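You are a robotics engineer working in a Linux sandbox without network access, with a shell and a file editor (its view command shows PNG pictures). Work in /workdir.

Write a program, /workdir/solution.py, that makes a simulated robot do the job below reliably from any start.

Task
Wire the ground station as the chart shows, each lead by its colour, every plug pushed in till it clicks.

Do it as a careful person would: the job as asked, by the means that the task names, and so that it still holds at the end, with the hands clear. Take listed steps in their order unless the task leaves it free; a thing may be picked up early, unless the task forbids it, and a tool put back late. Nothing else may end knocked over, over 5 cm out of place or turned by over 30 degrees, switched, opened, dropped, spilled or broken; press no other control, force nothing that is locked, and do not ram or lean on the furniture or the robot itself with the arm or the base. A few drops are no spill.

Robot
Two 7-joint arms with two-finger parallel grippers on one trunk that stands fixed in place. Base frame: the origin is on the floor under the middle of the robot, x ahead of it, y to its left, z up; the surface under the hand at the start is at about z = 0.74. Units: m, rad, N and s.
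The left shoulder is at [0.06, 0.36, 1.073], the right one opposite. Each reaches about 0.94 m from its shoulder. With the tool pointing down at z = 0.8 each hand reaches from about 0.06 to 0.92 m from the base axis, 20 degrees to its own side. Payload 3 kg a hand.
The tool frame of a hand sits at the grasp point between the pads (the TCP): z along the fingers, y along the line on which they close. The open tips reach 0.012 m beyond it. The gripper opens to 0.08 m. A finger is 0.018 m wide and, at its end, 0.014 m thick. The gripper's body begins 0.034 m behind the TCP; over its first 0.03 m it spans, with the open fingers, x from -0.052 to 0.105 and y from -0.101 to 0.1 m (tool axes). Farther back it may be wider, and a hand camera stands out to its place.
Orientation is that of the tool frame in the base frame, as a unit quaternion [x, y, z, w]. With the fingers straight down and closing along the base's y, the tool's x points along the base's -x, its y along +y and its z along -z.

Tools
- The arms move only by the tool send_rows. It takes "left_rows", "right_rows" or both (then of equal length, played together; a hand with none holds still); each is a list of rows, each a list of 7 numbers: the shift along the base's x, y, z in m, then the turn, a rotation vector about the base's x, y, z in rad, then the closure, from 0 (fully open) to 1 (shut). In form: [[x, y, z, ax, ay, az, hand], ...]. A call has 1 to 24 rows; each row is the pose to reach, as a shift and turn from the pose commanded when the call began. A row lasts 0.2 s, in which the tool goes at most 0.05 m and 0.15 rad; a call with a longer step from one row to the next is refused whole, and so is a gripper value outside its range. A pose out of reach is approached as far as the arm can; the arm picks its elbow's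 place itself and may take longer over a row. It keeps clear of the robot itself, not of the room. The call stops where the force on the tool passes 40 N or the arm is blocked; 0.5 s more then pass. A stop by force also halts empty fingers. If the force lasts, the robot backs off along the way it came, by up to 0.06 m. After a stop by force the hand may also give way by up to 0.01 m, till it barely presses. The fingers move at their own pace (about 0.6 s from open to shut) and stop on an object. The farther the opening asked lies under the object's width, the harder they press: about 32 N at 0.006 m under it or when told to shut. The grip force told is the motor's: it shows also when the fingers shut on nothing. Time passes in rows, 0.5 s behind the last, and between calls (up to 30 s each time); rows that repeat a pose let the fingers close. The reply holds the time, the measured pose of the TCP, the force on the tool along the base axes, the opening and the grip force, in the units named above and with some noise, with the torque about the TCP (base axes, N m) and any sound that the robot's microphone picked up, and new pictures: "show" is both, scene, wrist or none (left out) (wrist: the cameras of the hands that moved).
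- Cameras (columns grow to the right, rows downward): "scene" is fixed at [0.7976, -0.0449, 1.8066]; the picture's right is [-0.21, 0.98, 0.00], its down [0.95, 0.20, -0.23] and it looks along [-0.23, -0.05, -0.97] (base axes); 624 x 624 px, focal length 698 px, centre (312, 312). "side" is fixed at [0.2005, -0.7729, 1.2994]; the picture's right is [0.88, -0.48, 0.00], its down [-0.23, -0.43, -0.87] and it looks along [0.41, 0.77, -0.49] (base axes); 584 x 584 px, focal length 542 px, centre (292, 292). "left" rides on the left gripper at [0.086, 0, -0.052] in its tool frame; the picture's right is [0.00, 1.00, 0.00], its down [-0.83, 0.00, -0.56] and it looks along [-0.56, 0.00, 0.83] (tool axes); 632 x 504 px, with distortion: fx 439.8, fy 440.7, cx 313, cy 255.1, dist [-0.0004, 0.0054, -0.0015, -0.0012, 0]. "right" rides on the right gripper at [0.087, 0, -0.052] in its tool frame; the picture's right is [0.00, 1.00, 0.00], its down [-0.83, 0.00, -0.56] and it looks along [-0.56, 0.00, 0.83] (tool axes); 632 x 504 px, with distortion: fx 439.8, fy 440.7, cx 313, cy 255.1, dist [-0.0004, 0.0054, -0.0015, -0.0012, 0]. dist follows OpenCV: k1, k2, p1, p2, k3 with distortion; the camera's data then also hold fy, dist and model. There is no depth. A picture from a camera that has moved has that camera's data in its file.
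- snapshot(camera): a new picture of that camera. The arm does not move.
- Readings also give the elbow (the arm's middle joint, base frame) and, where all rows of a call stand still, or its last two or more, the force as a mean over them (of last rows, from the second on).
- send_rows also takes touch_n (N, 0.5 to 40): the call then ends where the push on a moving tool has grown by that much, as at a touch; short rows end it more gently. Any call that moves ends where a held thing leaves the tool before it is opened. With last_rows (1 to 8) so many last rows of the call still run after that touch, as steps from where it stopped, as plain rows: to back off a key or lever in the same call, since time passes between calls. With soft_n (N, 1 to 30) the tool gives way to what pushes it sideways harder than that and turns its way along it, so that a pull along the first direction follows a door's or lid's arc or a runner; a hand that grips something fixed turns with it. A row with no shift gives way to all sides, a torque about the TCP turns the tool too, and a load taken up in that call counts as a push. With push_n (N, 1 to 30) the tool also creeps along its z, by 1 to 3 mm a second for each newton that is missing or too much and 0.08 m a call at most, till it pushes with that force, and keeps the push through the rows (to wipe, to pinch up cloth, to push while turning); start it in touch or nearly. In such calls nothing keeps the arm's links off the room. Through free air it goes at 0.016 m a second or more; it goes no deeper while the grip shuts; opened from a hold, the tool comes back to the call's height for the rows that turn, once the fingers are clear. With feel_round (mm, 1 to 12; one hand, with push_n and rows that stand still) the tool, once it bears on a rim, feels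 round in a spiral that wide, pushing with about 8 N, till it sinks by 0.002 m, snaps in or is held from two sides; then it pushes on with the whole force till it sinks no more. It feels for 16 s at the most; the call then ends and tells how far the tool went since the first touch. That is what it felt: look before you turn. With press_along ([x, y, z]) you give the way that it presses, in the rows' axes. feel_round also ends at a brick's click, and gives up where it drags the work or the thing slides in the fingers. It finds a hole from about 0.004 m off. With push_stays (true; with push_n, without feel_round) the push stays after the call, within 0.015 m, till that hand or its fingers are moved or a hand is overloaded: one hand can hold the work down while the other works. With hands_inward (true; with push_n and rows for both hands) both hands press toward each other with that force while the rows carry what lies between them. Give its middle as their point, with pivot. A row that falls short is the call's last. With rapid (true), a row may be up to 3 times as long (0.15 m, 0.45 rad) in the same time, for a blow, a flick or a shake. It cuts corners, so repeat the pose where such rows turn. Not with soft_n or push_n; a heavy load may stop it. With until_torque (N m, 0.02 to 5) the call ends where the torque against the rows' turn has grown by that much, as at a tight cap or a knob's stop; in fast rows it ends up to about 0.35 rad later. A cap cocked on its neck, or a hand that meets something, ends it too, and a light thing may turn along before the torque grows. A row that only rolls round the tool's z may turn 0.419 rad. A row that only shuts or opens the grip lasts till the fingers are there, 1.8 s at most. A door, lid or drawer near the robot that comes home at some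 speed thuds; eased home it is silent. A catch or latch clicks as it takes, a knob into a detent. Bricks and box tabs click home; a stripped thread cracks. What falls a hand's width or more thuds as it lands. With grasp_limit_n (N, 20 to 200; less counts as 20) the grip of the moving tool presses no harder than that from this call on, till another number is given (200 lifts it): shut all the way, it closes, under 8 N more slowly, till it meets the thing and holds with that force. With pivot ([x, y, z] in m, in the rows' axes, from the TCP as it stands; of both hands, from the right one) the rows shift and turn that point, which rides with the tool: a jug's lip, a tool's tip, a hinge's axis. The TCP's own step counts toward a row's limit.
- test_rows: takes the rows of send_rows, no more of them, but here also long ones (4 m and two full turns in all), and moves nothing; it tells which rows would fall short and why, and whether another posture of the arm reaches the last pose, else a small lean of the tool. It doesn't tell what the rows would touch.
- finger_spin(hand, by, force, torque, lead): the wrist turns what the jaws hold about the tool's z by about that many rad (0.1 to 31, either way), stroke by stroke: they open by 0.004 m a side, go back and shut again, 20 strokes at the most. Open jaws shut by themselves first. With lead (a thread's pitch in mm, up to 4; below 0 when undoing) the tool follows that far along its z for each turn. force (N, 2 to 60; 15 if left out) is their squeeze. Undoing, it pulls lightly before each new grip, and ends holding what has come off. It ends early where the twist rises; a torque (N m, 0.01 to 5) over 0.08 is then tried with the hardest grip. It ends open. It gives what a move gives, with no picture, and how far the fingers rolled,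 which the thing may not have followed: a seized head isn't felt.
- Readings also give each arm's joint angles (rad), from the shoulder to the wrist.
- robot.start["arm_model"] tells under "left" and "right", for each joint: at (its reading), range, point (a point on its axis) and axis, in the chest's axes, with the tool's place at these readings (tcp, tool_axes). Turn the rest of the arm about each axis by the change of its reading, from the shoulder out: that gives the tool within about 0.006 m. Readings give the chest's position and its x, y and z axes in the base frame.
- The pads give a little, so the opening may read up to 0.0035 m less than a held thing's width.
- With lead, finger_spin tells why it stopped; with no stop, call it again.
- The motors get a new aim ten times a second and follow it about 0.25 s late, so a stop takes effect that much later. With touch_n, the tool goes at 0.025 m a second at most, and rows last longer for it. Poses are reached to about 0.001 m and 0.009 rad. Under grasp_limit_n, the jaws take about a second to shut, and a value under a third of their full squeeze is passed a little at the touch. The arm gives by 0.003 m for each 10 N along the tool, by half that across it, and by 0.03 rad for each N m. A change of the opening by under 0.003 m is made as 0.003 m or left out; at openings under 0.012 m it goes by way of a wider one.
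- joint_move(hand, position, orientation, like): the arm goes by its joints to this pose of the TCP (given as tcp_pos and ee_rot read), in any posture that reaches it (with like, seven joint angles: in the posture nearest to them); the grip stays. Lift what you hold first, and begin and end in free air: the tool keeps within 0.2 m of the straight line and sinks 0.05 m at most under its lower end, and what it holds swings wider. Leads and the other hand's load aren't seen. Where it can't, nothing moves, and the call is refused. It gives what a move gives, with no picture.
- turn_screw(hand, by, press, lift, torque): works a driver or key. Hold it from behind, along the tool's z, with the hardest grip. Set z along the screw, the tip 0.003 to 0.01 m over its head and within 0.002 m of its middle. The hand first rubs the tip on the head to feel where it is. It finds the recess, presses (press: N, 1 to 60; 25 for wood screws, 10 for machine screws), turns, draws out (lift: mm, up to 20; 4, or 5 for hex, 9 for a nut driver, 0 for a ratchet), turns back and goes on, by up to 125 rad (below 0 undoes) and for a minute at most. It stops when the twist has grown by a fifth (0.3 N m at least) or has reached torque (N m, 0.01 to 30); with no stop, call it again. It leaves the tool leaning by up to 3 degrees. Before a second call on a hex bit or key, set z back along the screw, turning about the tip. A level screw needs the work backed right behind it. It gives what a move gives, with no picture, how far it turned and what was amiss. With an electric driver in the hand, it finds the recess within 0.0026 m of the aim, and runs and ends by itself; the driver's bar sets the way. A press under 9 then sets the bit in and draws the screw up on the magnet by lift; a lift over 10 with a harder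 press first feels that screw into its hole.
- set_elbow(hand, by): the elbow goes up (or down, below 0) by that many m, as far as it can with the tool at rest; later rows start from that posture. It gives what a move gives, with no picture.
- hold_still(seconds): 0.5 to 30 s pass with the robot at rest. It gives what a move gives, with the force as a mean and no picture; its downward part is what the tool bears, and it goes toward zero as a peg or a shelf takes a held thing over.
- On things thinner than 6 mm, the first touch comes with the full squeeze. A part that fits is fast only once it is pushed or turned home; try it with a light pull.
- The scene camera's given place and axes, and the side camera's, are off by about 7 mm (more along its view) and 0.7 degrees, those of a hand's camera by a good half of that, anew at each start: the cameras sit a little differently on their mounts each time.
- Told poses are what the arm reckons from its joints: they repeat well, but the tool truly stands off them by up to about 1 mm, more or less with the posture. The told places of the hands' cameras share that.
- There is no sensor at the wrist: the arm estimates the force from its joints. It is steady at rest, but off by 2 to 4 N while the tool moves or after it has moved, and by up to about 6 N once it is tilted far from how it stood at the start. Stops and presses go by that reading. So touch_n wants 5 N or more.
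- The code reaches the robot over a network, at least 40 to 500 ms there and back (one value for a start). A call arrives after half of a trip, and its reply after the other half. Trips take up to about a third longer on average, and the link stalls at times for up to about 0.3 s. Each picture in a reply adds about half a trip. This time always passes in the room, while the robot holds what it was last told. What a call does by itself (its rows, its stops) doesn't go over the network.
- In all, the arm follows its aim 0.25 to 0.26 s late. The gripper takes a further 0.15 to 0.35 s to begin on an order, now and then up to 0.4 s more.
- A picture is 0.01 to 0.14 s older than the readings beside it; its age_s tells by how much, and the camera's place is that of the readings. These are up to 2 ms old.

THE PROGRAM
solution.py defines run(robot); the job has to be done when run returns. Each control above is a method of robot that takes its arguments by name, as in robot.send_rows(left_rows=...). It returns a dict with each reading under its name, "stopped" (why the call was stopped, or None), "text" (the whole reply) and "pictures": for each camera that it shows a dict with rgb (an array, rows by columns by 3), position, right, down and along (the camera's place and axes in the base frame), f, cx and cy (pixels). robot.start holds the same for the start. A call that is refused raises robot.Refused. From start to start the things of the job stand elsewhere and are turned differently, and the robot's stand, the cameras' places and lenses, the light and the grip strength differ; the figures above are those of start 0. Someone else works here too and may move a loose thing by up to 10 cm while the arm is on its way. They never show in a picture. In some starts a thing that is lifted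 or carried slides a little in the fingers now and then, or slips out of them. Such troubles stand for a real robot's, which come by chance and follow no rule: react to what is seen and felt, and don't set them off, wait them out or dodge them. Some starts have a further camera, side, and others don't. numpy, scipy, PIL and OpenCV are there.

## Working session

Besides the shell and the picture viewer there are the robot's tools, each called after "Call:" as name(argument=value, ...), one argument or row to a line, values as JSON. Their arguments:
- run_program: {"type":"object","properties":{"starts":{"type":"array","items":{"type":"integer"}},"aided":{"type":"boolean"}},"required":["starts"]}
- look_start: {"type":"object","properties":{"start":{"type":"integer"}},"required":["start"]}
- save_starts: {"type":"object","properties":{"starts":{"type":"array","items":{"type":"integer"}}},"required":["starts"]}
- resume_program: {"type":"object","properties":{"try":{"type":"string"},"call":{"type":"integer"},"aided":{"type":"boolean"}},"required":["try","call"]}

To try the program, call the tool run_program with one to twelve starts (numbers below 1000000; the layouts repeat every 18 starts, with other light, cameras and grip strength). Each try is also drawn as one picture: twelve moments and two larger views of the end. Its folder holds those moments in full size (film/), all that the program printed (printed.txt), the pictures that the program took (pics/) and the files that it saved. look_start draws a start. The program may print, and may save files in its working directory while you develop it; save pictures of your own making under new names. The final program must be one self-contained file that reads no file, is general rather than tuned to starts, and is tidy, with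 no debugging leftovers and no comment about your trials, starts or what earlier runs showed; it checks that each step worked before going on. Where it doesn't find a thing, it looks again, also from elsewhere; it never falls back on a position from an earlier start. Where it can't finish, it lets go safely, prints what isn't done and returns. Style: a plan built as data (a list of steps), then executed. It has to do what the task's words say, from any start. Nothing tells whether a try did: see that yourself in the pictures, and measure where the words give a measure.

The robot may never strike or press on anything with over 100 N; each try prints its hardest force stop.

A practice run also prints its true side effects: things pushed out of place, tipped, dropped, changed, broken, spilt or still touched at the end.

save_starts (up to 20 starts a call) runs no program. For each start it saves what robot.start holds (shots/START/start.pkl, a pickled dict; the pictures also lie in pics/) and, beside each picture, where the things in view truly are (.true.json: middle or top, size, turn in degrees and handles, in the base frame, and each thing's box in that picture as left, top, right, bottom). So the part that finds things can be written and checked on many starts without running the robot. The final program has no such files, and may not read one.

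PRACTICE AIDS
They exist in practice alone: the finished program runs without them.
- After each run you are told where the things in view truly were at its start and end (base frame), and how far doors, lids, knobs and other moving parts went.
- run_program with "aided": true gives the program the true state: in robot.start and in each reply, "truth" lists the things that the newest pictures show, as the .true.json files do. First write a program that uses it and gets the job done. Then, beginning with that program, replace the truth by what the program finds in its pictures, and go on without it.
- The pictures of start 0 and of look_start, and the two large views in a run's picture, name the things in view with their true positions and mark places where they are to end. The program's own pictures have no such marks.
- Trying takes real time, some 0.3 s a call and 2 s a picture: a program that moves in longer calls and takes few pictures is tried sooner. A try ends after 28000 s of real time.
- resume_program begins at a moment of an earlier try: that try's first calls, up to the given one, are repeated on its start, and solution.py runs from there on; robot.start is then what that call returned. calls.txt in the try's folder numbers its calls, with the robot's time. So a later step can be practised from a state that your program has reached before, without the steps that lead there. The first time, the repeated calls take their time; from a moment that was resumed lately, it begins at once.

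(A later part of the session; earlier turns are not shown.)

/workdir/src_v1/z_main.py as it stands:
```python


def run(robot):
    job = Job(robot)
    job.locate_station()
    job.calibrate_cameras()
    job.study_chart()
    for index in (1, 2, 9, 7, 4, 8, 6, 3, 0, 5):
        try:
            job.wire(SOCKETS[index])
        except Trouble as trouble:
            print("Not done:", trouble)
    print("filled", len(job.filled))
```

```bash
cd /workdir && cat src/e_leads.py src/f_raised.py
```

```text
# ---------------------------------------------------------------- leads

class Sight:
    """A view, with the pixels that each lead takes up and those where no loose lead could be seen."""

    def __init__(self, view, station):
        self.view = view
        image = view.balanced()
        hsv = cv2.cvtColor(image, cv2.COLOR_RGB2HSV)
        pixels = np.stack(np.meshgrid(*map(np.arange, image.shape[1::-1])), -1)
        spots = station.to_local(view.on_level(pixels, station.origin[2]))[..., :2]
        self.hidden = (view.fingers(margin=2) | ((spots < TABLE[0]) | (spots > TABLE[1])).any(axis=2)
                       | view.cover([station.to_base(grid(*box.T)) for box in STATION_BOXES], margin=1))
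        self.masks = {colour: half_level(np.ptp(image, axis=2) * hue_mask(hsv, hue, span, 0.3), 0.07, 0.5)
                      for colour, (hue, span) in HUES.items()}
        level, pale = image.min(axis=2), hsv[..., 1] < 0.22
        table = backdrop(level, pale & ~self.hidden & ~view.fingers(margin=10))
        self.masks["white"] = half_level((level / table - 1) * pale, 0.18, 0.3)
        self.leads = np.any(list(self.masks.values()), axis=0) & ~self.hidden
        self.plugs = functools.cache(lambda colour: find_plugs(self, colour, station))

    def evidence(self, colour):
        """Per pixel: 1 where this lead shows, -1 where the bare table does, else 0."""
        return np.where(self.hidden, 0, np.where(self.masks[colour], 1, self.leads - 1.0)).astype(np.float32)


def backdrop(level, usable):
    """The usual level around each pixel, from the usable pixels alone."""
    small, weight = level[::4, ::4], usable[::4, ::4].astype(np.float32) + 1e-4
    filling = cv2.GaussianBlur(small * weight, (0, 0), 10) / cv2.GaussianBlur(weight, (0, 0), 10)
    median = cv2.medianBlur(np.clip(255 * np.where(weight > 0.5, small, filling), 1, 255).astype(np.uint8), 41)
    return cv2.resize(median.astype(np.float32) / 255, level.shape[::-1])


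def half_level(strength, least, share):
    """The pixels of a blurred patch that reach about half of its strength."""
    strength = strength.astype(np.float32)
    return (strength > least) & (strength > share * cv2.dilate(strength, np.ones((7, 7), np.uint8)))


def place(plug, points):
    """Base coordinates of points on a plug, whose pose is (x, y, z, yaw, pitch) with the pin up for pitch > 0."""
    return np.asarray(points) @ Rotation.from_euler("ZY", [plug[3], -plug[4]]).as_matrix().T + plug[:3]


def plug_parts():
    """The body, the boot and the cable's first stretch, each as the points that span it."""
    rounding, turns = 0.0025, np.arange(16) * np.pi / 8
    a, b = grid(turns[:5], turns[:5]).T
    corner = (np.array([PLUG_HALF_LENGTH, PLUG_HALF_WIDTH, PLUG_HALF_WIDTH])
              + rounding * (np.column_stack([np.sin(a), np.cos(a) * np.cos(b), np.cos(a) * np.sin(b)]) - 1))
    body = (corner * grid(*[[-1, 1]] * 3)[:, None]).reshape(-1, 3)

    def ring(x, radius):
        return np.column_stack([np.full(16, x), radius * np.cos(turns), radius * np.sin(turns)])

    return (body, np.vstack([ring(-PLUG_HALF_LENGTH, 0.0047), ring(BOOT_END, 0.0031)]),
            np.vstack([ring(BOOT_END, CABLE_RADIUS), ring(BOOT_END - 0.012, CABLE_RADIUS)]))


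PLUG_PARTS = plug_parts()


def plug_outline(view, plug):
    """The points of body and boot that make the plug's outline in a view."""
    solids = [place(plug, part) for part in PLUG_PARTS]
    outline = []
    for index, count in enumerate((90, 60)):
        pixels = view.project(solids[index]).astype(np.float32)
        loop = cv2.convexHull(pixels, returnPoints=False)[:, 0]
        loop = np.append(loop, loop[0])
        run = np.append(0, np.cumsum(np.linalg.norm(np.diff(pixels[loop], axis=0), axis=1)))
        points = np.column_stack([np.interp(np.linspace(0, run[-1], count), run, coordinate)
                                  for coordinate in PLUG_PARTS[index][loop].T])
        inner = view.sample(view.cover(solids[:index] + solids[index + 1:]), place(plug, points))
        outline.append(points[inner < 0.5])
    return np.vstack(outline)


def fit_plug(sight, colour, guess, spread):
    """The plug's pose near a guess, and the share of its outline that the picture bears out."""
    view, own = sight.view, sight.masks[colour].astype(np.uint8)
    depth = cv2.distanceTransform(own, cv2.DIST_L2, 5) - cv2.distanceTransform(1 - own, cv2.DIST_L2, 5) + 0.5 - own
    depth = cv2.GaussianBlur(depth.astype(np.float32), (0, 0), 0.8)
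    doubtful = cv2.dilate((sight.leads & (own == 0)).astype(np.uint8), np.ones((5, 5), np.uint8))
    millimetre = 0.001 * view.focal[0] / np.linalg.norm(guess[:3] - view.position)
    # The sixth unknown is the width that blur adds to the outline.
    steps = np.diag(np.append(np.array([0.0003, 0.0003, 0.0003, 0.02, 0.02]) / spread, 1.0))
    change = np.zeros(6)

    def misses(change):
        return view.sample(depth, place(guess + spread * change[:5], points), outside=-20) - 0.3 * change[5]

    def residuals(change):
        miss = misses(change) / (0.5 + tolerance * millimetre)
        return np.append(0.8 * np.sign(miss) * np.sqrt(np.log1p(miss ** 2)), change)

    def slopes(change):
        return np.column_stack([(residuals(change + step) - residuals(change - step)) / (2 * step.max())
                                for step in steps])

    for tolerance in (1.5, 0.6, 0.2):
        plug = guess + spread * change[:5]
        outline = plug_outline(view, plug)
        points = outline[view.sample(doubtful, place(plug, outline), outside=1) == 0]
        if len(points) < 20:
            return plug, 0.0
        change = least_squares(residuals, change, slopes, max_nfev=10).x
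    close = np.abs(misses(change)) < 0.8 + 0.3 * millimetre
    return guess + spread * change[:5], close.sum() / (0.5 * (len(points) + len(outline)))


LYING = np.array([0.01, 0.01, 0.001, 0.3, 0.04])
# Points on a plug and around it, with what it counts for that they show its colour.
PLUG_PATTERN = ((grid(np.linspace(-0.010, 0.010, 6), [-0.0045, -0.003, 0.003, 0.0045], [0.0]), 1.0),
                (grid(np.linspace(-0.042, -0.016, 10), [0.0], [-0.001]), 0.5),
                (grid(np.linspace(-0.012, 0.012, 6), [-0.0125, 0.0125], [0.0]), -0.4),
                (grid(np.linspace(-0.040, -0.022, 5), [-0.008, 0.008], [0.0]), -0.3),
                (grid(np.linspace(0.021, 0.033, 4), [-0.005, -0.002, 0.002, 0.005], [0.0]), -0.4))


def find_plugs(sight, colour, station):
    """The loose plugs of a colour in a sight, each with a measure of how sure it is."""
    view, evidence = sight.view, sight.evidence(colour)
    own = np.maximum(evidence, 0)
    spots = grid(*[np.arange(*ends, 0.002) for ends in TABLE.T], [PLUG_HALF_WIDTH])
    spots = station.to_base(spots[(spots[:, 0] < 0) | (np.abs(spots[:, 1]) > STATION_BOXES[0, 1, 1])])
    spots = spots[view.sample(evidence, spots, outside=-1) > -0.5]
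    if len(spots):
        spots = spots[view.sample(own, spots[:, None] + grid(*[[-0.004, 0, 0.004]] * 2, [0])).mean(axis=1) > 0.4]
    if not len(spots):
        return []
    yaws = deg(np.arange(-180, 180, 10))
    scores = np.zeros((len(spots), len(yaws)))
    for points, weight in PLUG_PATTERN:
        turned = np.array([place(np.array([0, 0, 0, yaw, 0]), points) for yaw in yaws])
        scores += weight * view.sample(evidence if weight > 0 else 2 * own, spots[:, None, None] + turned).mean(axis=2)
    found = []
    while scores.max() > 0.6 and len(found) < 5:
        spot, yaw = np.unravel_index(scores.argmax(), scores.shape)
        plug, seen = fit_plug(sight, colour, np.array([*spots[spot], yaws[yaw], 0.0]), LYING)
        found.append((plug, seen * scores.max() / 1.5))
        for along in (0.004, -0.006, -0.016):
            scores[np.linalg.norm(spots - place(plug, [along, 0, 0]), axis=1) < 0.009] = -1
        scores[np.linalg.norm(spots - spots[spot], axis=1) < 0.006] = -1
    return distinct([(plug, sure) for plug, sure in found if sure > 0.3])


def distinct(found):
    """The surest of each group of findings that lie in one place, the surest first."""
    kept = []
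    for plug, sure in sorted(found, key=lambda finding: -finding[1]):
        if all(np.linalg.norm(plug[:2] - other[:2]) > 0.011 for other, _ in kept):
            kept.append((plug, sure))
    return kept


class Scene:
    """What several sights show of the leads. Where they differ, the first is believed."""

    def __init__(self, sights, station):
        self.sights, self.station = sights, station

    def plugs(self, colour):
        return distinct([finding for sight in self.sights for finding in sight.plugs(colour)])

    def tail(self, colour, plug):
        """The cable behind a plug, for as far as it can be followed, as poses that face the plug."""
        images = [(sight.view, sight.evidence(colour), sight.hidden) for sight in self.sights[::-1]]
        stride, bends = 0.008, grid(np.linspace(-0.3, 0.3, 9), np.linspace(-0.16, 0.16, 9))
        poses = [np.array([*place(plug, [BOOT_END, 0, 0])[:2], self.station.origin[2] + 0.003, plug[3], 0.0])]
        while len(poses) < 20:
            yaws = poses[-1][3] + bends[:, :1] + bends[:, 1:] * np.arange(8)
            ways = np.stack([np.cos(yaws), np.sin(yaws), 0 * yaws], -1)
            line = poses[-1][:3] - stride / 2 * np.cumsum(ways, axis=1)
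            points = line + np.array([-0.0012, 0, 0.0012])[:, None, None, None] * np.cross(UP, ways)
            support = np.zeros(points.shape[:-1])
            for view, evidence, hidden in images:
                support = np.where(view.sample(hidden, points, outside=1) > 0, support, view.sample(evidence, points))
            score = support.mean(axis=0) @ np.linspace(1.5, 0.5, 8) / 8 - np.abs(bends) @ [0.3, 0.6]
            best = score.argmax()
            if score[best] < -0.15:
                break
            poses.append(np.array([*line[best, 1], yaws[best, 2], 0.0]))
        return poses[1:]

    def clutter(self, colour, plug, tail):
        """A test that tells of points whether every sight has a lead there, other than this plug and its tail."""
        stretch = grid([-0.006, 0.010], [-0.003, 0.003], [-0.002, 0.005])
        own = [place(plug, 1.1 * part) for part in PLUG_PARTS] + [place(pose, stretch) for pose in tail]
        images = []
        for sight in self.sights:
            others = sight.leads & ~(sight.view.cover(own, margin=3) & sight.masks[colour])
            others = cv2.morphologyEx(others.astype(np.uint8), cv2.MORPH_OPEN, np.ones((2, 2), np.uint8))
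            images.append((sight.view, np.where(sight.hidden, 0.5, cv2.dilate(others, np.ones((3, 3), np.uint8)))
                           .astype(np.float32)))

        def taken(points):
            seen = np.array([view.sample(image, points, outside=0.5) for view, image in images])
            return (seen.min(axis=0) > 0.45) & (seen.max(axis=0) > 0.55)

        return taken


# ---------------------------------------------------------------- plugs off the table

# How far a plug is likely to be from where it is expected, in the fingers and in a socket.
HELD = np.array([0.002, 0.0007, 0.002, 0.04, 0.1])
SEATED = np.array([0.002, 0.0007, 0.0004, 0.02, 0.03])
WELL_SEEN = 0.045


def slopes_of(image, blur):
    """An image's rise along its columns and rows."""
    return np.stack(np.gradient(cv2.GaussianBlur(image.astype(np.float32), (0, 0), blur))[::-1], -1)


def plug_edges(view, plug):
    """Points on a plug's edges as seen from behind, each with the way to its brighter side in the picture."""
    points = [plug_outline(view, plug)]
    shape = view.cover([place(plug, part) for part in PLUG_PARTS[:2]])
    ways = [view.sample(slopes_of(shape, 2), place(plug, points[0]))]
    # The boot's side is darker than the faces that look backward at its two ends.
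    for ring, outward in ((PLUG_PARTS[1][:9], 1), (PLUG_PARTS[1][16:25], -1)):
        points.append(np.column_stack([np.interp(np.linspace(0.5, 7.5, 22), range(9), axis) for axis in ring.T]))
        pixels = view.project(place(plug, points[-1]))
        across = np.gradient(pixels, axis=0)[:, ::-1] * [1, -1]
        ways.append(outward * across * np.sign(((pixels - pixels[[0, -1]].mean(axis=0)) * across).sum(axis=1))[:, None])
    ways = np.vstack(ways)
    return np.vstack(points), ways / np.maximum(np.linalg.norm(ways, axis=1), 1e-9)[:, None]


def fit_raised_plug(view, colour, guess, spread):
    """The pose of a plug that is held or stands in a socket, and how well the picture's edges bear it out."""
    image = view.balanced()
    if colour == "white":
        strength = image.min(axis=2)
    else:
        hue, span = HUES[colour]
        strength = np.ptp(image, axis=2) * hue_mask(cv2.cvtColor(image, cv2.COLOR_RGB2HSV), hue, span + 8, 0.15)
    scale = cv2.GaussianBlur(cv2.dilate(strength, np.ones((15, 15), np.uint8)), (0, 0), 4)[..., None] + 0.05
    coarse, fine = (blur * slopes_of(strength, blur) / scale for blur in (2.0, 1.0))

    def pose(change):
        return np.array([*place(guess, spread[:3] * change[:3]), *(guess + spread * change)[3:]])

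    def doubt(change):
        return 0.0012 * np.log1p(change ** 2).sum(axis=-1)

    def misfit(change, points, ways):
        return doubt(change) - (view.sample(fine, place(pose(change), points)) * ways).sum(axis=1).mean()

    starts = []
    for tilt in np.arange(-5, 5.1, 0.5):
        changes = grid(np.arange(-5, 5.1), [-1, 0, 1], np.arange(-5, 5.1, 0.5), [0], [tilt])
        tilted = pose(np.array([0, 0, 0, 0, tilt]))
        points, ways = plug_edges(view, tilted)
        moved = place(tilted, points) + place(guess, spread[:3] * changes[:, None, :3]) - guess[:3]
        scores = (view.sample(coarse, moved) * ways).sum(axis=2).mean(axis=1) - doubt(changes)
        starts.append((scores.max(), changes[scores.argmax()]))
    fits = []
    for _, change in sorted(starts, key=lambda start: -start[0])[:3]:
        for _ in range(2):
            fit = minimize(misfit, change, plug_edges(view, pose(change)), "Nelder-Mead",
                           options={"initial_simplex": change + 0.3 * np.eye(6, 5, -1), "xatol": 0.01})
            change = fit.x
        fits.append(fit)
    best = min(fits, key=lambda fit: fit.fun)
    return pose(best.x), doubt(best.x) - best.fun
```

```bash
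cd /workdir && cat src/g_grips.py src/h_order.py src/m_arms.py
```

```text
# ---------------------------------------------------------------- reach, room and grips

def box_skin(low, high, spacing=0.006):
    """Points all over a box's surface."""
    points = grid(*[np.linspace(a, b, int(np.ceil((b - a) / spacing)) + 1) for a, b in zip(low, high)])
    return points[(np.isclose(points, low) | np.isclose(points, high)).any(axis=1)]


# The hand in its tool frame: the nearly shut fingers and their roots, the body, the flange and the camera.
HAND_SKIN = np.vstack([box_skin([-0.009, -0.030, -0.008], [0.009, 0.030, 0.012]),
                       box_skin([-0.011, -0.046, -0.036], [0.011, 0.046, -0.016]),
                       box_skin([-0.022, -0.101, -0.050], [0.022, 0.101, -0.035]),
                       box_skin([-0.032, -0.104, -0.100], [0.032, 0.104, -0.050]),
                       box_skin([-0.052, -0.045, -0.130], [0.045, 0.045, -0.056], 0.009),
                       box_skin([0.062, -0.022, -0.085], [0.106, 0.022, -0.034])])
FINGER_TIP = 0.012
GRIP_OPENING = 0.024
SHOULDERS = {hand: np.array([0.06, 0.36 * SIDE[hand], 1.073]) for hand in HANDS}
LONGEST_STRETCH = 0.70
PARKED = {hand: np.array([0.42, 0.50 * SIDE[hand], 1.10, 0.0, deg(-10)]) for hand in HANDS}

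# `offset` is how far behind the middle of the plug's body the lead is held. The hand comes down at `entry`, which
# lies beside `pose` where a finger has to push a raised cable away first. A direct grip can go on to the socket.
Grip = namedtuple("Grip", "cost hand plug offset pose entry opening direct crowded")


def stretch(hand, pose):
    """How far the wrist has to be from the shoulder for a pose; infinite if the hand can't be turned so."""
    wrist = pose[:3] - 0.207 * tool_axes(*pose[3:])[:, 2] - SHOULDERS[hand]
    twist = SIDE[hand] * (pose[3] - np.arctan2(wrist[1], wrist[0]))
    if not deg(-195) < twist < deg(105) or SIDE[hand] * pose[1] < -0.22:
        return np.inf
    return np.hypot(np.hypot(*wrist[:2]) - 0.088, wrist[2])


def turn_for(hand, yaw):
    """The same heading, as the yaw that suits a hand's wrist."""
    return wrap(yaw + SIDE[hand] * deg(30)) - SIDE[hand] * deg(30)


def strain(hand, pose):
    """A cost for the stretch that a pose takes; infinite if it is out of reach."""
    length = stretch(hand, pose)
    return np.inf if length > LONGEST_STRETCH else 3 * max(length - 0.6, 0) + max(0.1 - SIDE[hand] * pose[1], 0)


def clearance(station, boxes, pose):
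    """The gap between the hand and the nearest of these boxes."""
    points = station.to_local(HAND_SKIN @ tool_axes(*pose[3:]).T + pose[:3])
    points = points[points[:, 0] > boxes[:, 0, 0].min() - 0.01, None]
    return np.maximum(boxes[:, 0] - points, points - boxes[:, 1]).max(axis=2).min(initial=0.01)


def obstacles(filled):
    """The station's boxes, with those of the plugs in these sockets and of their cables' stiff beginnings."""
    return np.array([*STATION_BOXES, *[[[-length, socket.v - half, 0.0], [0.0, socket.v + half, SOCKET_HEIGHT + half]]
                                       for socket in filled for length, half in ((0.040, 0.006), (0.056, 0.002))]])


def seat(station, socket, depth=0.0):
    """A plug's pose on a socket's axis: home, or this far short of that."""
    return station.pose(-PLUG_HALF_LENGTH - COLLAR[socket.kind] - depth, socket.v, SOCKET_HEIGHT)


def raised(pose, height):
    return pose + [0, 0, height, 0, 0]


def moved(pose, forward, left=0.0):
    """A pose shifted along and across its own heading."""
    return pose + [*(forward * heading(pose[3]) + left * heading(pose[3] + np.pi / 2)), 0, 0]


def grip_poses(station, plug, tail):
    """Ways to take a lead by a plug or its tail, as (cost, offset, hand pose, opening, whether it faces the pin)."""
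    places = [(cost, offset, moved(plug, -offset), ((0.0025, 0.0), (0.0055, 0.3)))
              for offset, cost in ((0.002, 0.0), (0.007, 0.2), (0.012, 0.6))]
    places += [(2.6 + 0.08 * index, 0.032 + 0.008 * index, tail[index], ((0.0008, 0.0),))
               for index in range(1, len(tail) - 1)]
    for cost, offset, spot, heights in places:
        for (tip, tip_cost), (skew, opening), pitch, flip in itertools.product(
                heights, ((0, GRIP_OPENING), (18, 0.029), (-18, 0.029)), (3, 11), (0, np.pi)):
            z = station.origin[2] + tip + FINGER_TIP * np.cos(deg(pitch)) + 0.009 * np.sin(deg(pitch))
            pose = np.array([*spot[:2], z, wrap(spot[3] + deg(skew) + flip), deg(pitch)])
            on_plug = offset < PLUG_HALF_LENGTH
            yield (cost + tip_cost + 0.04 * abs(skew) + 0.04 * (pitch - 3), offset, pose,
                   opening if on_plug else opening - 0.008, on_plug and not flip)


def crowding(taken, station, pose, opening):
    """Poses to come down at, each with a cost for other cables that would get between the fingers or under them."""
    floor, half = station.origin[2], opening / 2
    tip = pose[2] - FINGER_TIP - floor
    along = np.linspace(-0.011, 0.011, 8)

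    def share(at, across, heights):
        points = Frame(np.array([*at[:2], floor]), at[3]).to_base(grid(along, across, heights))
        return taken(points.reshape(-1, len(heights), 3)).any(axis=1).mean()

    low = (30 * share(pose, np.linspace(-half - 0.001, half + 0.001, 10), [tip + 0.003, 0.013])
           + (40 if tip < 0.004 else 6) * share(pose, np.outer([-1, 1], half + np.linspace(0.002, 0.015, 5)).ravel(),
                                                [max(tip + 0.002, 0.0028)]))
    entries = []
    for aside in (0.0, 0.024, -0.024):
        entry = raised(moved(pose, 0, aside), 0.014 - tip)
        high = 30 * share(entry, np.linspace(-half - 0.004, half + 0.004, 12), np.arange(0.018, 0.046, 0.004))
        entries.append((low + high + 25 * abs(aside), entry))
    return entries


def held_plug(grip, pose):
    """Where a plug that was taken by its body is, with the hand at this pose, if it hasn't slipped."""
    hand = np.array([*pose[:4], pose[4] - grip.pose[4] + grip.plug[4]])
    return np.array([*place(hand, [grip.offset, 0, grip.plug[2] - grip.pose[2]]), *hand[3:]])


def hand_pose_for(pose, plug, goal):
    """The hand pose that brings a held plug to a level goal. A slight tilt stays, with the pin's tip on line."""
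    turned = pose + [0, 0, 0, wrap(goal[3] - pose[3]), -np.sign(plug[4]) * max(abs(plug[4]) - deg(1), 0)]
    tip = [PLUG_HALF_LENGTH + 0.012, 0, 0]
    held = (place(plug, tip) - pose[:3]) @ tool_axes(*pose[3:])
    turned[:3] = place(goal, tip) - tool_axes(*turned[3:]) @ held
    return turned


# ---------------------------------------------------------------- the order of the work

def mates(wiring):
    """For each socket, the one that takes the other end of the same lead."""
    return {socket: other for socket, other in itertools.permutations(wiring, 2) if wiring[socket] == wiring[other]}


def burial(spot, filled, mate):
    """A cost for the plugs in these sockets, and their cables, being in the way of a plug that lies at (u, v)."""
    u, v = spot
    gaps = np.abs([v - socket.v for socket in filled])
    cables = np.interp(u, [-0.25, -0.16, -0.07], [0, 0.6, 1.5]) * np.exp(-(gaps / 0.025) ** 2).sum()
    plugs = np.interp(u, [-0.075, -0.05], [0, 3]) * np.interp(gaps, [0.045, 0.065], [1, 0]).sum()
    return cables + plugs + 0.3 * sum(socket.v > v > mate[socket].v for socket in filled if mate[socket] in filled)


def wiring_order(spots, filled, mate):
    """The empty sockets in the order that buries the fewest plugs, each with whether to draw its plug back first.

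    `spots` tells where the plug for each socket lies, as far as that is known.
    """
    drawing_back, tether = 1.3, 0.33

    def effort(socket, done):
        other = mate[socket]
        cost = 0.3 * sum(mate[end] not in done for end in done - {other})
        if socket not in spots:
            return cost + 0.2 * (len(SOCKETS) - len(done)), False
        if other not in done and other in spots and (socket.v - spots[other][1]) * (socket.v - other.v) < 0:
            cost += 3.0
        anchor = np.array([-0.04, other.v])
        distance = np.linalg.norm(spots[socket] - anchor)
        if other in done - filled and distance > tether:
            return cost + burial(anchor + (spots[socket] - anchor) * tether / distance, done, mate), False
        before, after = (burial(spots[socket], sockets, mate) for sockets in (filled, done))
        return cost + min(after, before + drawing_back), after > before + drawing_back

    @functools.cache
    def best(done):
        choices = []
        for socket in SOCKETS:
            if socket not in done:
                (cost, draw_back), (later, rest) = effort(socket, done), best(done | {socket})
                choices.append((cost + later, ((socket, draw_back), *rest)))
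        return min(choices, key=lambda choice: choice[0], default=(0.0, ()))

    return best(frozenset(filled))[1]


# ---------------------------------------------------------------- arms

class Arms:
    """Moves the two hands along paths of poses and keeps the newest readings."""

    ROW_TIME, ROW_TURN, CALL_ROWS = 0.2, 0.11, 24

    def __init__(self, robot):
        self.robot = robot
        self.reply = robot.start
        self.mount = {hand: np.zeros(6) for hand in HANDS}
        self.closure = {hand: 1 - min(self.opening(hand), OPEN) / OPEN for hand in HANDS}
        self.pose = {hand: np.zeros(5) for hand in HANDS}
        self.aim = {}
        for hand in HANDS:
            self.adopt_reading(hand, 0.0)

    def tcp(self, hand):
        return np.asarray(self.reply[f"{hand}_tcp_pos"], float)

    def axes(self, hand):
        return Rotation.from_quat(self.reply[f"{hand}_ee_rot"]).as_matrix()

    def force(self, hand):
        return np.asarray(self.reply[f"{hand}_force"], float)

    def opening(self, hand):
        return self.reply[f"{hand}_width"]

    def heard_click(self):
        return any(sound in str(self.reply.get("heard")) for sound in ("snap", "click"))

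    def view(self, hand):
        if hand not in self.reply.get("pictures", {}):
            self.reply = {**self.reply, "pictures": self.robot.snapshot(camera=hand)["pictures"]}
        return View(self.reply, hand, self.mount[hand])

    def reading(self, hand, near_yaw):
        """The measured pose, with its yaw in the turn nearest to the one given."""
        axes = self.axes(hand)
        yaw = near_yaw + wrap(np.arctan2(-axes[0, 1], axes[1, 1]) - near_yaw)
        return np.array([*self.tcp(hand), yaw, np.arctan2(axes[:, 2] @ heading(yaw), -axes[2, 2])])

    def adopt_reading(self, hand, near_yaw):
        self.pose[hand] = self.reading(hand, near_yaw)
        self.aim[hand] = self.axes(hand)

    def send(self, poses, **options):
        """Play one call of poses for each hand named; tell why it was stopped, if it was."""
        for hand, path in poses.items():
            options[f"{hand}_rows"] = [
                [*map(float, pose[:3] - self.pose[hand][:3]),
                 *map(float, Rotation.from_matrix(tool_axes(*pose[3:]) @ self.aim[hand].T).as_rotvec()),
                 float(self.closure[hand])] for pose in path]
        self.reply = self.robot.send_rows(**options)
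        # Rows count from the commanded pose. Where the hand isn't there, the reading is the better guess of it.
        for hand, path in poses.items():
            goal, axes = path[-1], tool_axes(*path[-1][3:])
            if (self.reply["stopped"] or np.linalg.norm(self.tcp(hand) - goal[:3]) > 0.0014
                    or Rotation.from_matrix(self.axes(hand) @ axes.T).magnitude() > 0.015):
                self.adopt_reading(hand, (self.pose[hand][3] + goal[3]) / 2)
            else:
                self.pose[hand], self.aim[hand] = goal.copy(), axes
        return self.reply["stopped"]

    def spread(self, hand, waypoints, speed):
        """The poses, one a row, that lead a hand through the waypoints."""
        poses, last = [], self.pose[hand]
        for goal in waypoints:
            change = goal - last
            count = int(np.ceil(max(np.linalg.norm(change[:3]) / (speed * self.ROW_TIME),
                                    np.linalg.norm(change[3:]) / self.ROW_TURN, 1e-6)))
            poses += [last + change * (i + 1) / count for i in range(count)]
            last = goal
        return poses

    def move(self, paths, speed=0.2, look=False, rest=1, **options):
        """Lead each hand named through its waypoints; tell why that was stopped, if it was."""
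        poses = {hand: self.spread(hand, waypoints, speed) for hand, waypoints in paths.items()}
        count = max(map(len, poses.values())) + rest
        poses = {hand: path + [path[-1]] * (count - len(path)) for hand, path in poses.items()}
        for first in range(0, count, self.CALL_ROWS):
            show = {"show": "wrist"} if look and first + self.CALL_ROWS >= count else {}
            stopped = self.send({hand: path[first:first + self.CALL_ROWS] for hand, path in poses.items()},
                                **show, **options)
            for hand, path in poses.items():
                miss = self.pose[hand] - path[:first + self.CALL_ROWS][-1]
                if np.linalg.norm(miss[:3]) > 0.008 or np.linalg.norm(miss[3:]) > 0.03:
                    stopped = stopped or "the hand fell short"
            if stopped:
                return stopped
        return None

    def feel(self, hand, waypoints, limit=10, look=False):
        """Lead a hand slowly through waypoints, as far as it meets less than that force; tell whether it got through."""
        return not self.move({hand: waypoints}, speed=0.06, look=look, touch_n=limit)

    def set_opening(self, hand, opening):
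        """Set the opening that the fingers go to during the next move."""
        self.closure[hand] = 1 - opening / OPEN

    def grip(self, hand, opening):
        """Bring the fingers to an opening, with the hand at rest."""
        self.set_opening(hand, opening)
        self.move({hand: [self.pose[hand]]}, rest=2)
```

```bash
cd /workdir && cat src/p_job.py src/z_main.py
```

```text
# ---------------------------------------------------------------- the job

class Job:
    """The robot at the station, with what it has learnt and done so far."""

    CLEAR_HEIGHT = 0.080    # of the tool, with a held plug above the ones that are in
    STAND_OFF = 0.045       # of a plug from its seat, where it is measured in the fingers
    PUSH = 24.0

    def __init__(self, robot):
        self.arms = Arms(robot)
        self.station = {}
        self.wiring, self.mate = {}, {}
        self.filled = set()
        self.loose = {}
        self.failed_grips = []
        self.shifts = 0

    # ---- getting to know the station

    def look_both(self, poses):
        """Both hands' views from these poses."""
        self.arms.move({hand: [poses[hand]] for hand in HANDS}, look=True)
        return {hand: self.arms.view(hand) for hand in HANDS}

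    def mirrored(self, u, v, w, yaw=0, pitch=0, shift=0.0):
        """A pose for each hand, on its own side of the station; angles in degrees."""
        return {hand: self.station[hand].pose(u, shift + v * SIDE[hand], w, deg(yaw) * SIDE[hand], deg(pitch))
                for hand in HANDS}

    def locate_station(self):
        for x, y, pitch in ((0.50, 0.20, -3), (0.45, 0.17, 12), (0.45, 0.28, -15), (0.55, 0.30, 10)):
            views = self.look_both({hand: np.array([x, y * SIDE[hand], 1.08, 0, deg(pitch)]) for hand in HANDS})
            if station := find_station(list(views.values())):
                self.station = {hand: station for hand in HANDS}
                return
        raise Trouble("the station wasn't found")

    def calibrate_cameras(self):
        views, fits = [], dict.fromkeys(HANDS)
        for places in (((-0.12, 0.16, 0.30, 0, 28), (-0.10, 0.16, 0.17, -28, 18), (-0.10, 0.17, 0.17, 28, 18),
                        (-0.07, 0.20, 0.14, 0, 10)),
                       ((-0.08, 0.17, 0.14, 0, 10, -0.09), (-0.08, 0.17, 0.14, 0, 10, 0.09))):
            views += [self.look_both(self.mirrored(*where)) for where in places]
            fits = {hand: fits[hand] or calibrate([pair[hand] for pair in views], self.station[hand]) for hand in HANDS}
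            if all(fits.values()):
                for hand in HANDS:
                    self.arms.mount[hand], self.station[hand] = fits[hand]
                return
        raise Trouble("the sockets weren't seen well enough")

    def study_chart(self):
        views = []
        for where in ((-0.12, 0.16, 0.31, 0, 34), (-0.10, 0.18, 0.28, -15, 38), (-0.08, 0.16, 0.30, 0, 36, 0.08),
                      (-0.08, 0.16, 0.30, 0, 36, -0.08)):
            views += self.look_both(self.mirrored(*where)).values()
            if wiring := read_chart(views, self.station["left"]):
                self.wiring, self.mate = wiring, mates(wiring)
                return
        raise Trouble("the chart couldn't be read")

    # ---- finding a plug

    def survey(self, sockets):
        """The table from above, and the loose plug for each of these sockets; from more places if one is missing."""
        empty = [socket for socket in SOCKETS if socket not in self.filled and socket not in self.loose]
        sights, plugs = [], {}
        for hand in HANDS:
            self.arms.set_opening(hand, GRIP_OPENING)
        for where in ((-0.165, 0.21, 0.36, 0, -22), (-0.06, 0.38, 0.30, 0, -10), (-0.13, 0.19, 0.24, 0, -18, 0.12),
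                      (-0.13, 0.19, 0.24, 0, -18, -0.12)):
            sights += [Sight(view, self.station[hand]) for hand, view in self.look_both(self.mirrored(*where)).items()]
            scene, complete = Scene(sights, self.station["left"]), True
            for socket in sockets:
                wanted = 1 + (self.mate[socket] in empty)
                found = [plug for plug, _ in scene.plugs(self.wiring[socket])[:wanted]]
                complete &= len(found) == wanted
                if found:
                    plugs[socket] = self.plug_for(socket, found)
            if complete:
                break
        return scene, plugs

    def plug_for(self, socket, plugs):
        """Of a lead's loose plugs, the one that goes to this socket without crossing the other."""
        left = np.cross(UP, heading(self.station["left"].yaw) + 0.5 * sum(heading(plug[3]) for plug in plugs))
        return max(plugs, key=lambda plug: plug[:3] @ left * (socket.v - self.mate[socket].v))

    def look_closely(self, scene, colour, plug, hand):
        """The scene with a close view of a plug added, and the plug in it; None if it has gone."""
        station, boxes = self.station[hand], obstacles(self.filled)
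        middle = place(plug, [-0.012, 0, 0])
        poses = [moved(np.array([*middle[:2], station.origin[2] + height, yaw, deg(3)]), -0.013)
                 for turn in deg([0, 180, 30, -30, 150, -150, 60, -60, 90, -90]) for height in (0.085, 0.125, 0.165)
                 for yaw in [turn_for(hand, plug[3] + turn)]]
        pose = next((pose for pose in poses if strain(hand, pose) < np.inf and clearance(station, boxes, pose) > 0.008),
                    None)
        if pose is None:
            return scene, plug
        idle = HANDS[hand == "left"]
        over = np.array([*pose[:2], station.origin[2] + 0.18, *pose[3:]])
        self.arms.move({hand: [over, pose], idle: [PARKED[idle]]}, look=True)
        sight = Sight(self.arms.view(hand), station)
        near = [found for found, _ in sight.plugs(colour) if np.linalg.norm(found[:2] - plug[:2]) < 0.012]
        return (Scene([sight, *scene.sights], station), near[0]) if near else None

    # ---- taking hold and letting go

    def can_seat(self, hand, socket, pitch=deg(3)):
        """The cost of a hand's reaching a socket; infinite if it can't."""
        return strain(hand, seat(self.station[hand], socket) + [0, 0, 0.009, 0, pitch])

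    def choose_grip(self, scene, socket, plug, hands, to_seat):
        """The best grip on a plug or its tail for one of these hands, and the test for other leads around it."""
        colour, boxes = self.wiring[socket], obstacles(self.filled)
        tail = scene.tail(colour, plug)
        taken = scene.clutter(colour, plug, tail)
        options = []
        for hand in hands:
            for cost, offset, pose, opening, facing in grip_poses(self.station[hand], plug, tail):
                pose[3] = turn_for(hand, pose[3])
                seating = self.can_seat(hand, socket, pose[4]) if facing and to_seat else np.inf
                cost += strain(hand, pose) + 0.15 * abs(pose[3]) + min(seating, 2.0 + self.shifts)
                cost += 2.0 * sum(np.linalg.norm(pose[:3] - failed[:3]) < 0.012 for failed in self.failed_grips)
                options.append(Grip(cost, hand, plug, offset, pose, pose, opening, seating < np.inf, False))
        best = None
        for grip in sorted((grip for grip in options if grip.cost < np.inf), key=lambda grip: grip.cost):
            station = self.station[grip.hand]
            if best and grip.cost >= best.cost:
                break
            for extra, entry in crowding(taken, station, grip.pose, grip.opening):
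                if ((not best or grip.cost + extra < best.cost)
                        and all(clearance(station, boxes, pose) > 0.003 for pose in (grip.pose, entry))):
                    best = grip._replace(cost=grip.cost + extra, entry=entry, crowded=extra > 0.5)
        if not best:
            raise Trouble(f"the {colour} plug can't be got at")
        return best, taken

    def above(self, hand, pose, height):
        """A pose brought to this height over the table."""
        return np.array([*pose[:2], self.station[hand].origin[2] + height, *pose[3:]])

    def take(self, grip):
        """Come down on a grip and shut the fingers; tell whether they hold something of the right thickness."""
        arms, hand = self.arms, grip.hand
        arms.set_opening(hand, grip.opening)
        over = self.above(hand, grip.entry, self.CLEAR_HEIGHT)
        if arms.move({hand: [raised(over, max(arms.pose[hand][2] - over[2], 0)), over]}, speed=0.1):
            return False
        arms.feel(hand, [grip.entry, raised(grip.pose, grip.entry[2] - grip.pose[2]), grip.pose], limit=7)
        if np.linalg.norm(arms.tcp(hand) - grip.pose[:3]) > 0.003:
            return False
        arms.grip(hand, 0.0)
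        return self.holds(grip)

    def holds(self, grip):
        low, high = (0.0095, 0.0132) if grip.offset < PLUG_HALF_LENGTH else (0.001, 0.005)
        return low < self.arms.opening(grip.hand) < high

    def let_go(self, hand, opening=GRIP_OPENING, wary=True):
        """Open the fingers and rise. If wary, feel for a cable that hangs on a finger, and give way to it."""
        arms = self.arms
        arms.grip(hand, opening)
        for limit in (8, 10, 14, 18):
            if arms.feel(hand, [self.above(hand, arms.pose[hand], 0.22 if wary else self.CLEAR_HEIGHT)], limit):
                break
            pull = arms.force(hand) * [1, 1, 0]
            goal = arms.pose[hand] + [*(0.03 * pull / max(np.linalg.norm(pull), 3)), 0, 0]
            if clearance(self.station[hand], obstacles(self.filled), goal) > 0.005:
                arms.feel(hand, [goal], limit)
        if not wary:
            arms.move({hand: [self.above(hand, arms.pose[hand], 0.14)]}, speed=0.12, rest=0)

    def fetch(self, socket, to_seat):
        """Look for a socket's plug and take hold of its lead. Gives the grip and the test for other leads, or None."""
        colour = self.wiring[socket]
        scene, plugs = self.survey([socket])
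        if not plugs:
            raise Trouble(f"no loose {colour} plug was found")
        hand = self.choose_grip(scene, socket, plugs[socket], HANDS, to_seat)[0].hand
        if closer := self.look_closely(scene, colour, plugs[socket], hand):
            grip, taken = self.choose_grip(closer[0], socket, closer[1], [hand], to_seat)
            if self.take(grip):
                return grip, taken
            self.failed_grips.append(grip.pose)
            self.let_go(hand, grip.opening)
        return None

    # ---- moving a plug to where it can be taken

    def free_spot(self, socket, grip, taken, earlier):
        """The hand pose that lays a held plug where it has room, facing the station, with those sockets filled."""
        hand, plug, station, boxes = grip.hand, grip.plug, self.station[grip.hand], obstacles(self.filled)
        rigid = grip.offset < 0.06
        options = []
        turns = wrap(station.yaw + deg(np.array([-20, 0, 20])) - plug[3]) if rigid else [0.0]
        for turn, spot in itertools.product(turns, grid(np.arange(-0.22, -0.08, 0.02), np.arange(-0.44, 0.45, 0.013))):
            goal = np.array([*station.to_base([*spot, PLUG_HALF_WIDTH]), plug[3] + turn, 0.0])
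            pose = grip.pose + [0, 0, 0, turn, 0]
            pose[:2] = goal[:2] + Frame(np.zeros(3), turn).to_base(grip.pose[:3] - plug[:3])[:2]
            regrip = np.array([*goal[:2], goal[2] + 0.009, wrap(goal[3]), deg(3)])
            way = goal[:3] - plug[:3]
            cost = (strain(hand, pose) + min(strain(other, regrip) + self.can_seat(other, socket) for other in HANDS)
                    + 8 * np.linalg.norm(way) + 0.5 * abs(turn) + 2 * abs(spot[1] - socket.v)
                    + 60 * max(0.04 - np.linalg.norm(way), 0) + burial(spot, earlier, self.mate))
            if not rigid:
                cost += 30 * abs(way @ np.cross(UP, heading(plug[3]))) + 60 * max(way @ heading(plug[3]) + 0.04, 0)
            if self.mate[socket] in self.filled:
                anchor = place(seat(station, self.mate[socket]), [BOOT_END, 0, 0])
                cost += 100 * max(np.linalg.norm(place(goal, [BOOT_END, 0, 0]) - anchor) - 0.3, 0)
            options.append((cost, pose, goal, regrip))
        best = (np.inf, grip.pose)
        around = grid(np.linspace(-0.03, 0.03, 16), np.linspace(-0.036, 0.036, 25), [-0.002])
        for cost, pose, goal, regrip in sorted(options, key=lambda option: option[0]):
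            if cost >= best[0]:
                break
            cost += 30 * taken(place(goal, around)).mean()
            if cost < best[0] and min(clearance(station, boxes, pose), clearance(station, boxes, regrip)) > 0.008:
                best = (cost, pose)
        return best[1]

    def shift(self, socket, grip, taken, earlier):
        """Draw a held plug out from where it lies, lay it down in the open and let go; tell whether it got there."""
        arms, hand = self.arms, grip.hand
        self.shifts += 1
        goal = self.free_spot(socket, grip, taken, earlier)
        back = arms.pose[hand].copy()
        back[:3] -= np.clip((back[:3] - goal[:3]) @ heading(grip.plug[3]), 0, 0.04) * heading(grip.plug[3])
        lift = 0.02 if grip.offset < 0.06 else 0.006
        over = raised(goal, max(back[2] - goal[2], lift))
        arrived = (arms.feel(hand, [raised(back, 0.004), np.array([*back[:2], over[2], *back[3:]]), over])
                   and self.holds(grip))
        arms.feel(hand, [raised(arms.pose[hand], goal[2] + 0.001 - arms.pose[hand][2])], limit=7)
        self.let_go(hand, grip.opening, wary=bool(self.filled))
        return arrived

    def draw_back(self, socket, earlier):
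        """Move a plug out of the way of the leads that go into those sockets first."""
        self.failed_grips, self.shifts = [], 0
        for _ in range(3):
            if (hold := self.fetch(socket, to_seat=False)) and self.shift(socket, *hold, earlier):
                return
        raise Trouble(f"the {self.wiring[socket]} plug couldn't be drawn back")

    # ---- seating a plug

    def ready_pose(self, socket, grip):
        """The hand pose that holds a plug in front of its socket."""
        return hand_pose_for(grip.pose, held_plug(grip, grip.pose), seat(self.station[grip.hand], socket, self.STAND_OFF))

    def carry(self, socket, grip):
        """Bring a held plug from the table to the front of its socket; tell whether it got there."""
        hand, station = grip.hand, self.station[grip.hand]
        ready = self.ready_pose(socket, grip)
        up = self.above(hand, self.arms.pose[hand], self.CLEAR_HEIGHT)
        back = up - [*(max(station.to_local(up[:3])[0] + 0.06, 0) * heading(station.yaw)), 0, 0]
        return (self.arms.feel(hand, [up, back, self.above(hand, ready, self.CLEAR_HEIGHT), ready], look=True)
                and self.holds(grip))

    def measure_held(self, socket, grip):
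        """The hand pose that takes the plug home as it now sits in the fingers, or None if there is none."""
        arms, hand, station = self.arms, grip.hand, self.station[grip.hand]
        pose = arms.reading(hand, station.yaw)
        plug, seen = fit_raised_plug(arms.view(hand), self.wiring[socket], held_plug(grip, pose), HELD)
        home = hand_pose_for(pose, plug, seat(station, socket))
        fits = seen > WELL_SEEN and abs(plug[4]) < deg(25) and strain(hand, moved(home, -0.005)) < np.inf
        return home if fits and clearance(station, obstacles(self.filled), home) > 0 else None

    def push_home(self, socket, grip):
        """Push a plug that is held in front of its socket in, till it clicks; then let go. Tell whether it did."""
        arms, hand = self.arms, grip.hand
        way, pin = heading(self.station[hand].yaw), PIN_LENGTH[socket.kind]
        for _ in range(2):
            home = self.measure_held(socket, grip) if self.holds(grip) else None
            if home is None:
                break
            ready = moved(home, -self.STAND_OFF)
            arms.feel(hand, [moved(home, -pin - 0.015), moved(home, -pin - 0.003)])
            arms.move({hand: [arms.pose[hand]]}, rest=3, push_n=self.PUSH, feel_round=4, press_along=way.tolist())
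            if arms.heard_click():
                self.filled.add(socket)
                self.let_go(hand, wary=grip.crowded)
                return True
            arms.feel(hand, [moved(arms.pose[hand], -0.02), ready], limit=25, look=True)
        return False

    def put_back(self, socket, grip, taken):
        """Lay down a plug that didn't go in, if it is still held, and let go."""
        if self.holds(grip):
            pose = np.array([*self.arms.pose[grip.hand][:2], grip.pose[2], self.arms.pose[grip.hand][3], grip.pose[4]])
            self.shift(socket, grip._replace(pose=pose, plug=held_plug(grip, pose)), taken, self.filled)
        else:
            self.let_go(grip.hand)

    def wire(self, socket):
        """Bring the plug that the chart asks for into a socket."""
        self.failed_grips, self.shifts = [], 0
        for _ in range(5):
            if not (hold := self.fetch(socket, to_seat=True)):
                continue
            if not hold[0].direct:
                self.shift(socket, *hold, self.filled)
            elif self.carry(socket, hold[0]) and self.push_home(socket, hold[0]):
                return
            else:
                self.put_back(socket, *hold)
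        raise Trouble(f"the {self.wiring[socket]} plug didn't go into {socket.name}")

    def reseat(self, socket):
        """Take a plug that stands loose in its socket and push it in anew."""
        hand, plug = self.loose.pop(socket)
        pose = raised(moved(plug, -0.002), 0.0085) + [0, 0, 0, 0, deg(3) - plug[4]]
        grip = Grip(0.0, hand, plug, 0.002, pose, raised(pose, 0.012), GRIP_OPENING, True, False)
        self.arms.move({other: [self.above(hand, pose, 0.18) if other == hand else PARKED[other]] for other in HANDS})
        if self.take(grip):
            self.arms.feel(hand, [moved(pose, -0.02), self.ready_pose(socket, grip)], limit=25, look=True)
            if self.push_home(socket, grip):
                return
        self.put_back(socket, grip._replace(pose=raised(pose, PLUG_HALF_WIDTH - SOCKET_HEIGHT),
                                            plug=raised(plug, PLUG_HALF_WIDTH - SOCKET_HEIGHT)),
                      lambda points: np.zeros(len(points)))
        raise Trouble(f"the {self.wiring[socket]} plug didn't go back into {socket.name}")

    def inspect(self):
        """Look at every socket, and note those whose plug is missing or not home."""
        self.loose = {}
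        self.arms.move({hand: [pose] for hand, pose in self.mirrored(-0.08, 0.2, 0.22).items()})
        for groups in ((SOCKETS[:3], SOCKETS[5:8]), (SOCKETS[3:5], SOCKETS[8:])):
            views = self.look_both({hand: self.station[hand].pose(-0.03, np.mean([s.v for s in group]), 0.12, 0, deg(5))
                                    for hand, group in zip(HANDS, groups)})
            for hand, group in zip(HANDS, groups):
                for socket in group:
                    home = seat(self.station[hand], socket)
                    plug, seen = fit_raised_plug(views[hand], self.wiring[socket], home, SEATED)
                    short = (home - plug)[:3] @ heading(home[3])
                    print("INSPECT", SOCKETS.index(socket), socket in self.filled, round(seen, 3), ((plug - home) * [1e3, 1e3, 1e3, 57, 57]).round(1))
                    if seen < WELL_SEEN or short > 0.003:
                        self.filled.discard(socket)
                    if seen > WELL_SEEN and socket not in self.filled:
                        self.loose[socket] = (hand, plug)
        self.arms.move({hand: [raised(self.arms.pose[hand], 0.08)] for hand in HANDS})

    def withdraw(self):
        self.arms.move({hand: [raised(self.arms.pose[hand], max(TABLE_Z + 0.2 - self.arms.pose[hand][2], 0)), PARKED[hand]]
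                        for hand in HANDS})


# ---------------------------------------------------------------- the plan

Step = namedtuple("Step", "action arguments", defaults=[()])
SETTING_UP = (Step("locate_station"), Step("calibrate_cameras"), Step("study_chart"))
ROUNDS = 4


def wiring_plan(job):
    """The steps that fill every empty socket, from where the plugs now lie, and the check that follows."""
    taken = job.filled | set(job.loose)
    _, plugs = job.survey([socket for socket in SOCKETS if socket not in taken])
    spots = {socket: job.station["left"].to_local(plug[:3])[:2] for socket, plug in plugs.items()}
    order = wiring_order(spots, taken, job.mate)
    sockets = [socket for socket, _ in order]
    return [*[Step("reseat", (socket,)) for socket in job.loose],
            *[Step("draw_back", (socket, taken | set(sockets[:index])))
              for index, (socket, buried) in enumerate(order) if buried],
            *[Step("wire", (socket,)) for socket in sockets],
            Step("inspect")]


def execute(job, step):
    """Carry out a step; tell whether it worked."""
    try:
        getattr(job, step.action)(*step.arguments)
    except (Trouble, job.arms.robot.Refused) as trouble:
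        print(f"Step {step.action} failed: {trouble}")
        return False
    return True


def run(robot):
    job = Job(robot)
    if all(execute(job, step) for step in SETTING_UP):
        for _ in range(ROUNDS):
            for step in wiring_plan(job):
                execute(job, step)
            if len(job.filled) == len(SOCKETS):
                break
    job.withdraw()
    missing = [socket.name for socket in SOCKETS if socket not in job.filled]
    print("Not wired: " + ", ".join(missing) if missing else "All plugs are in.")
```

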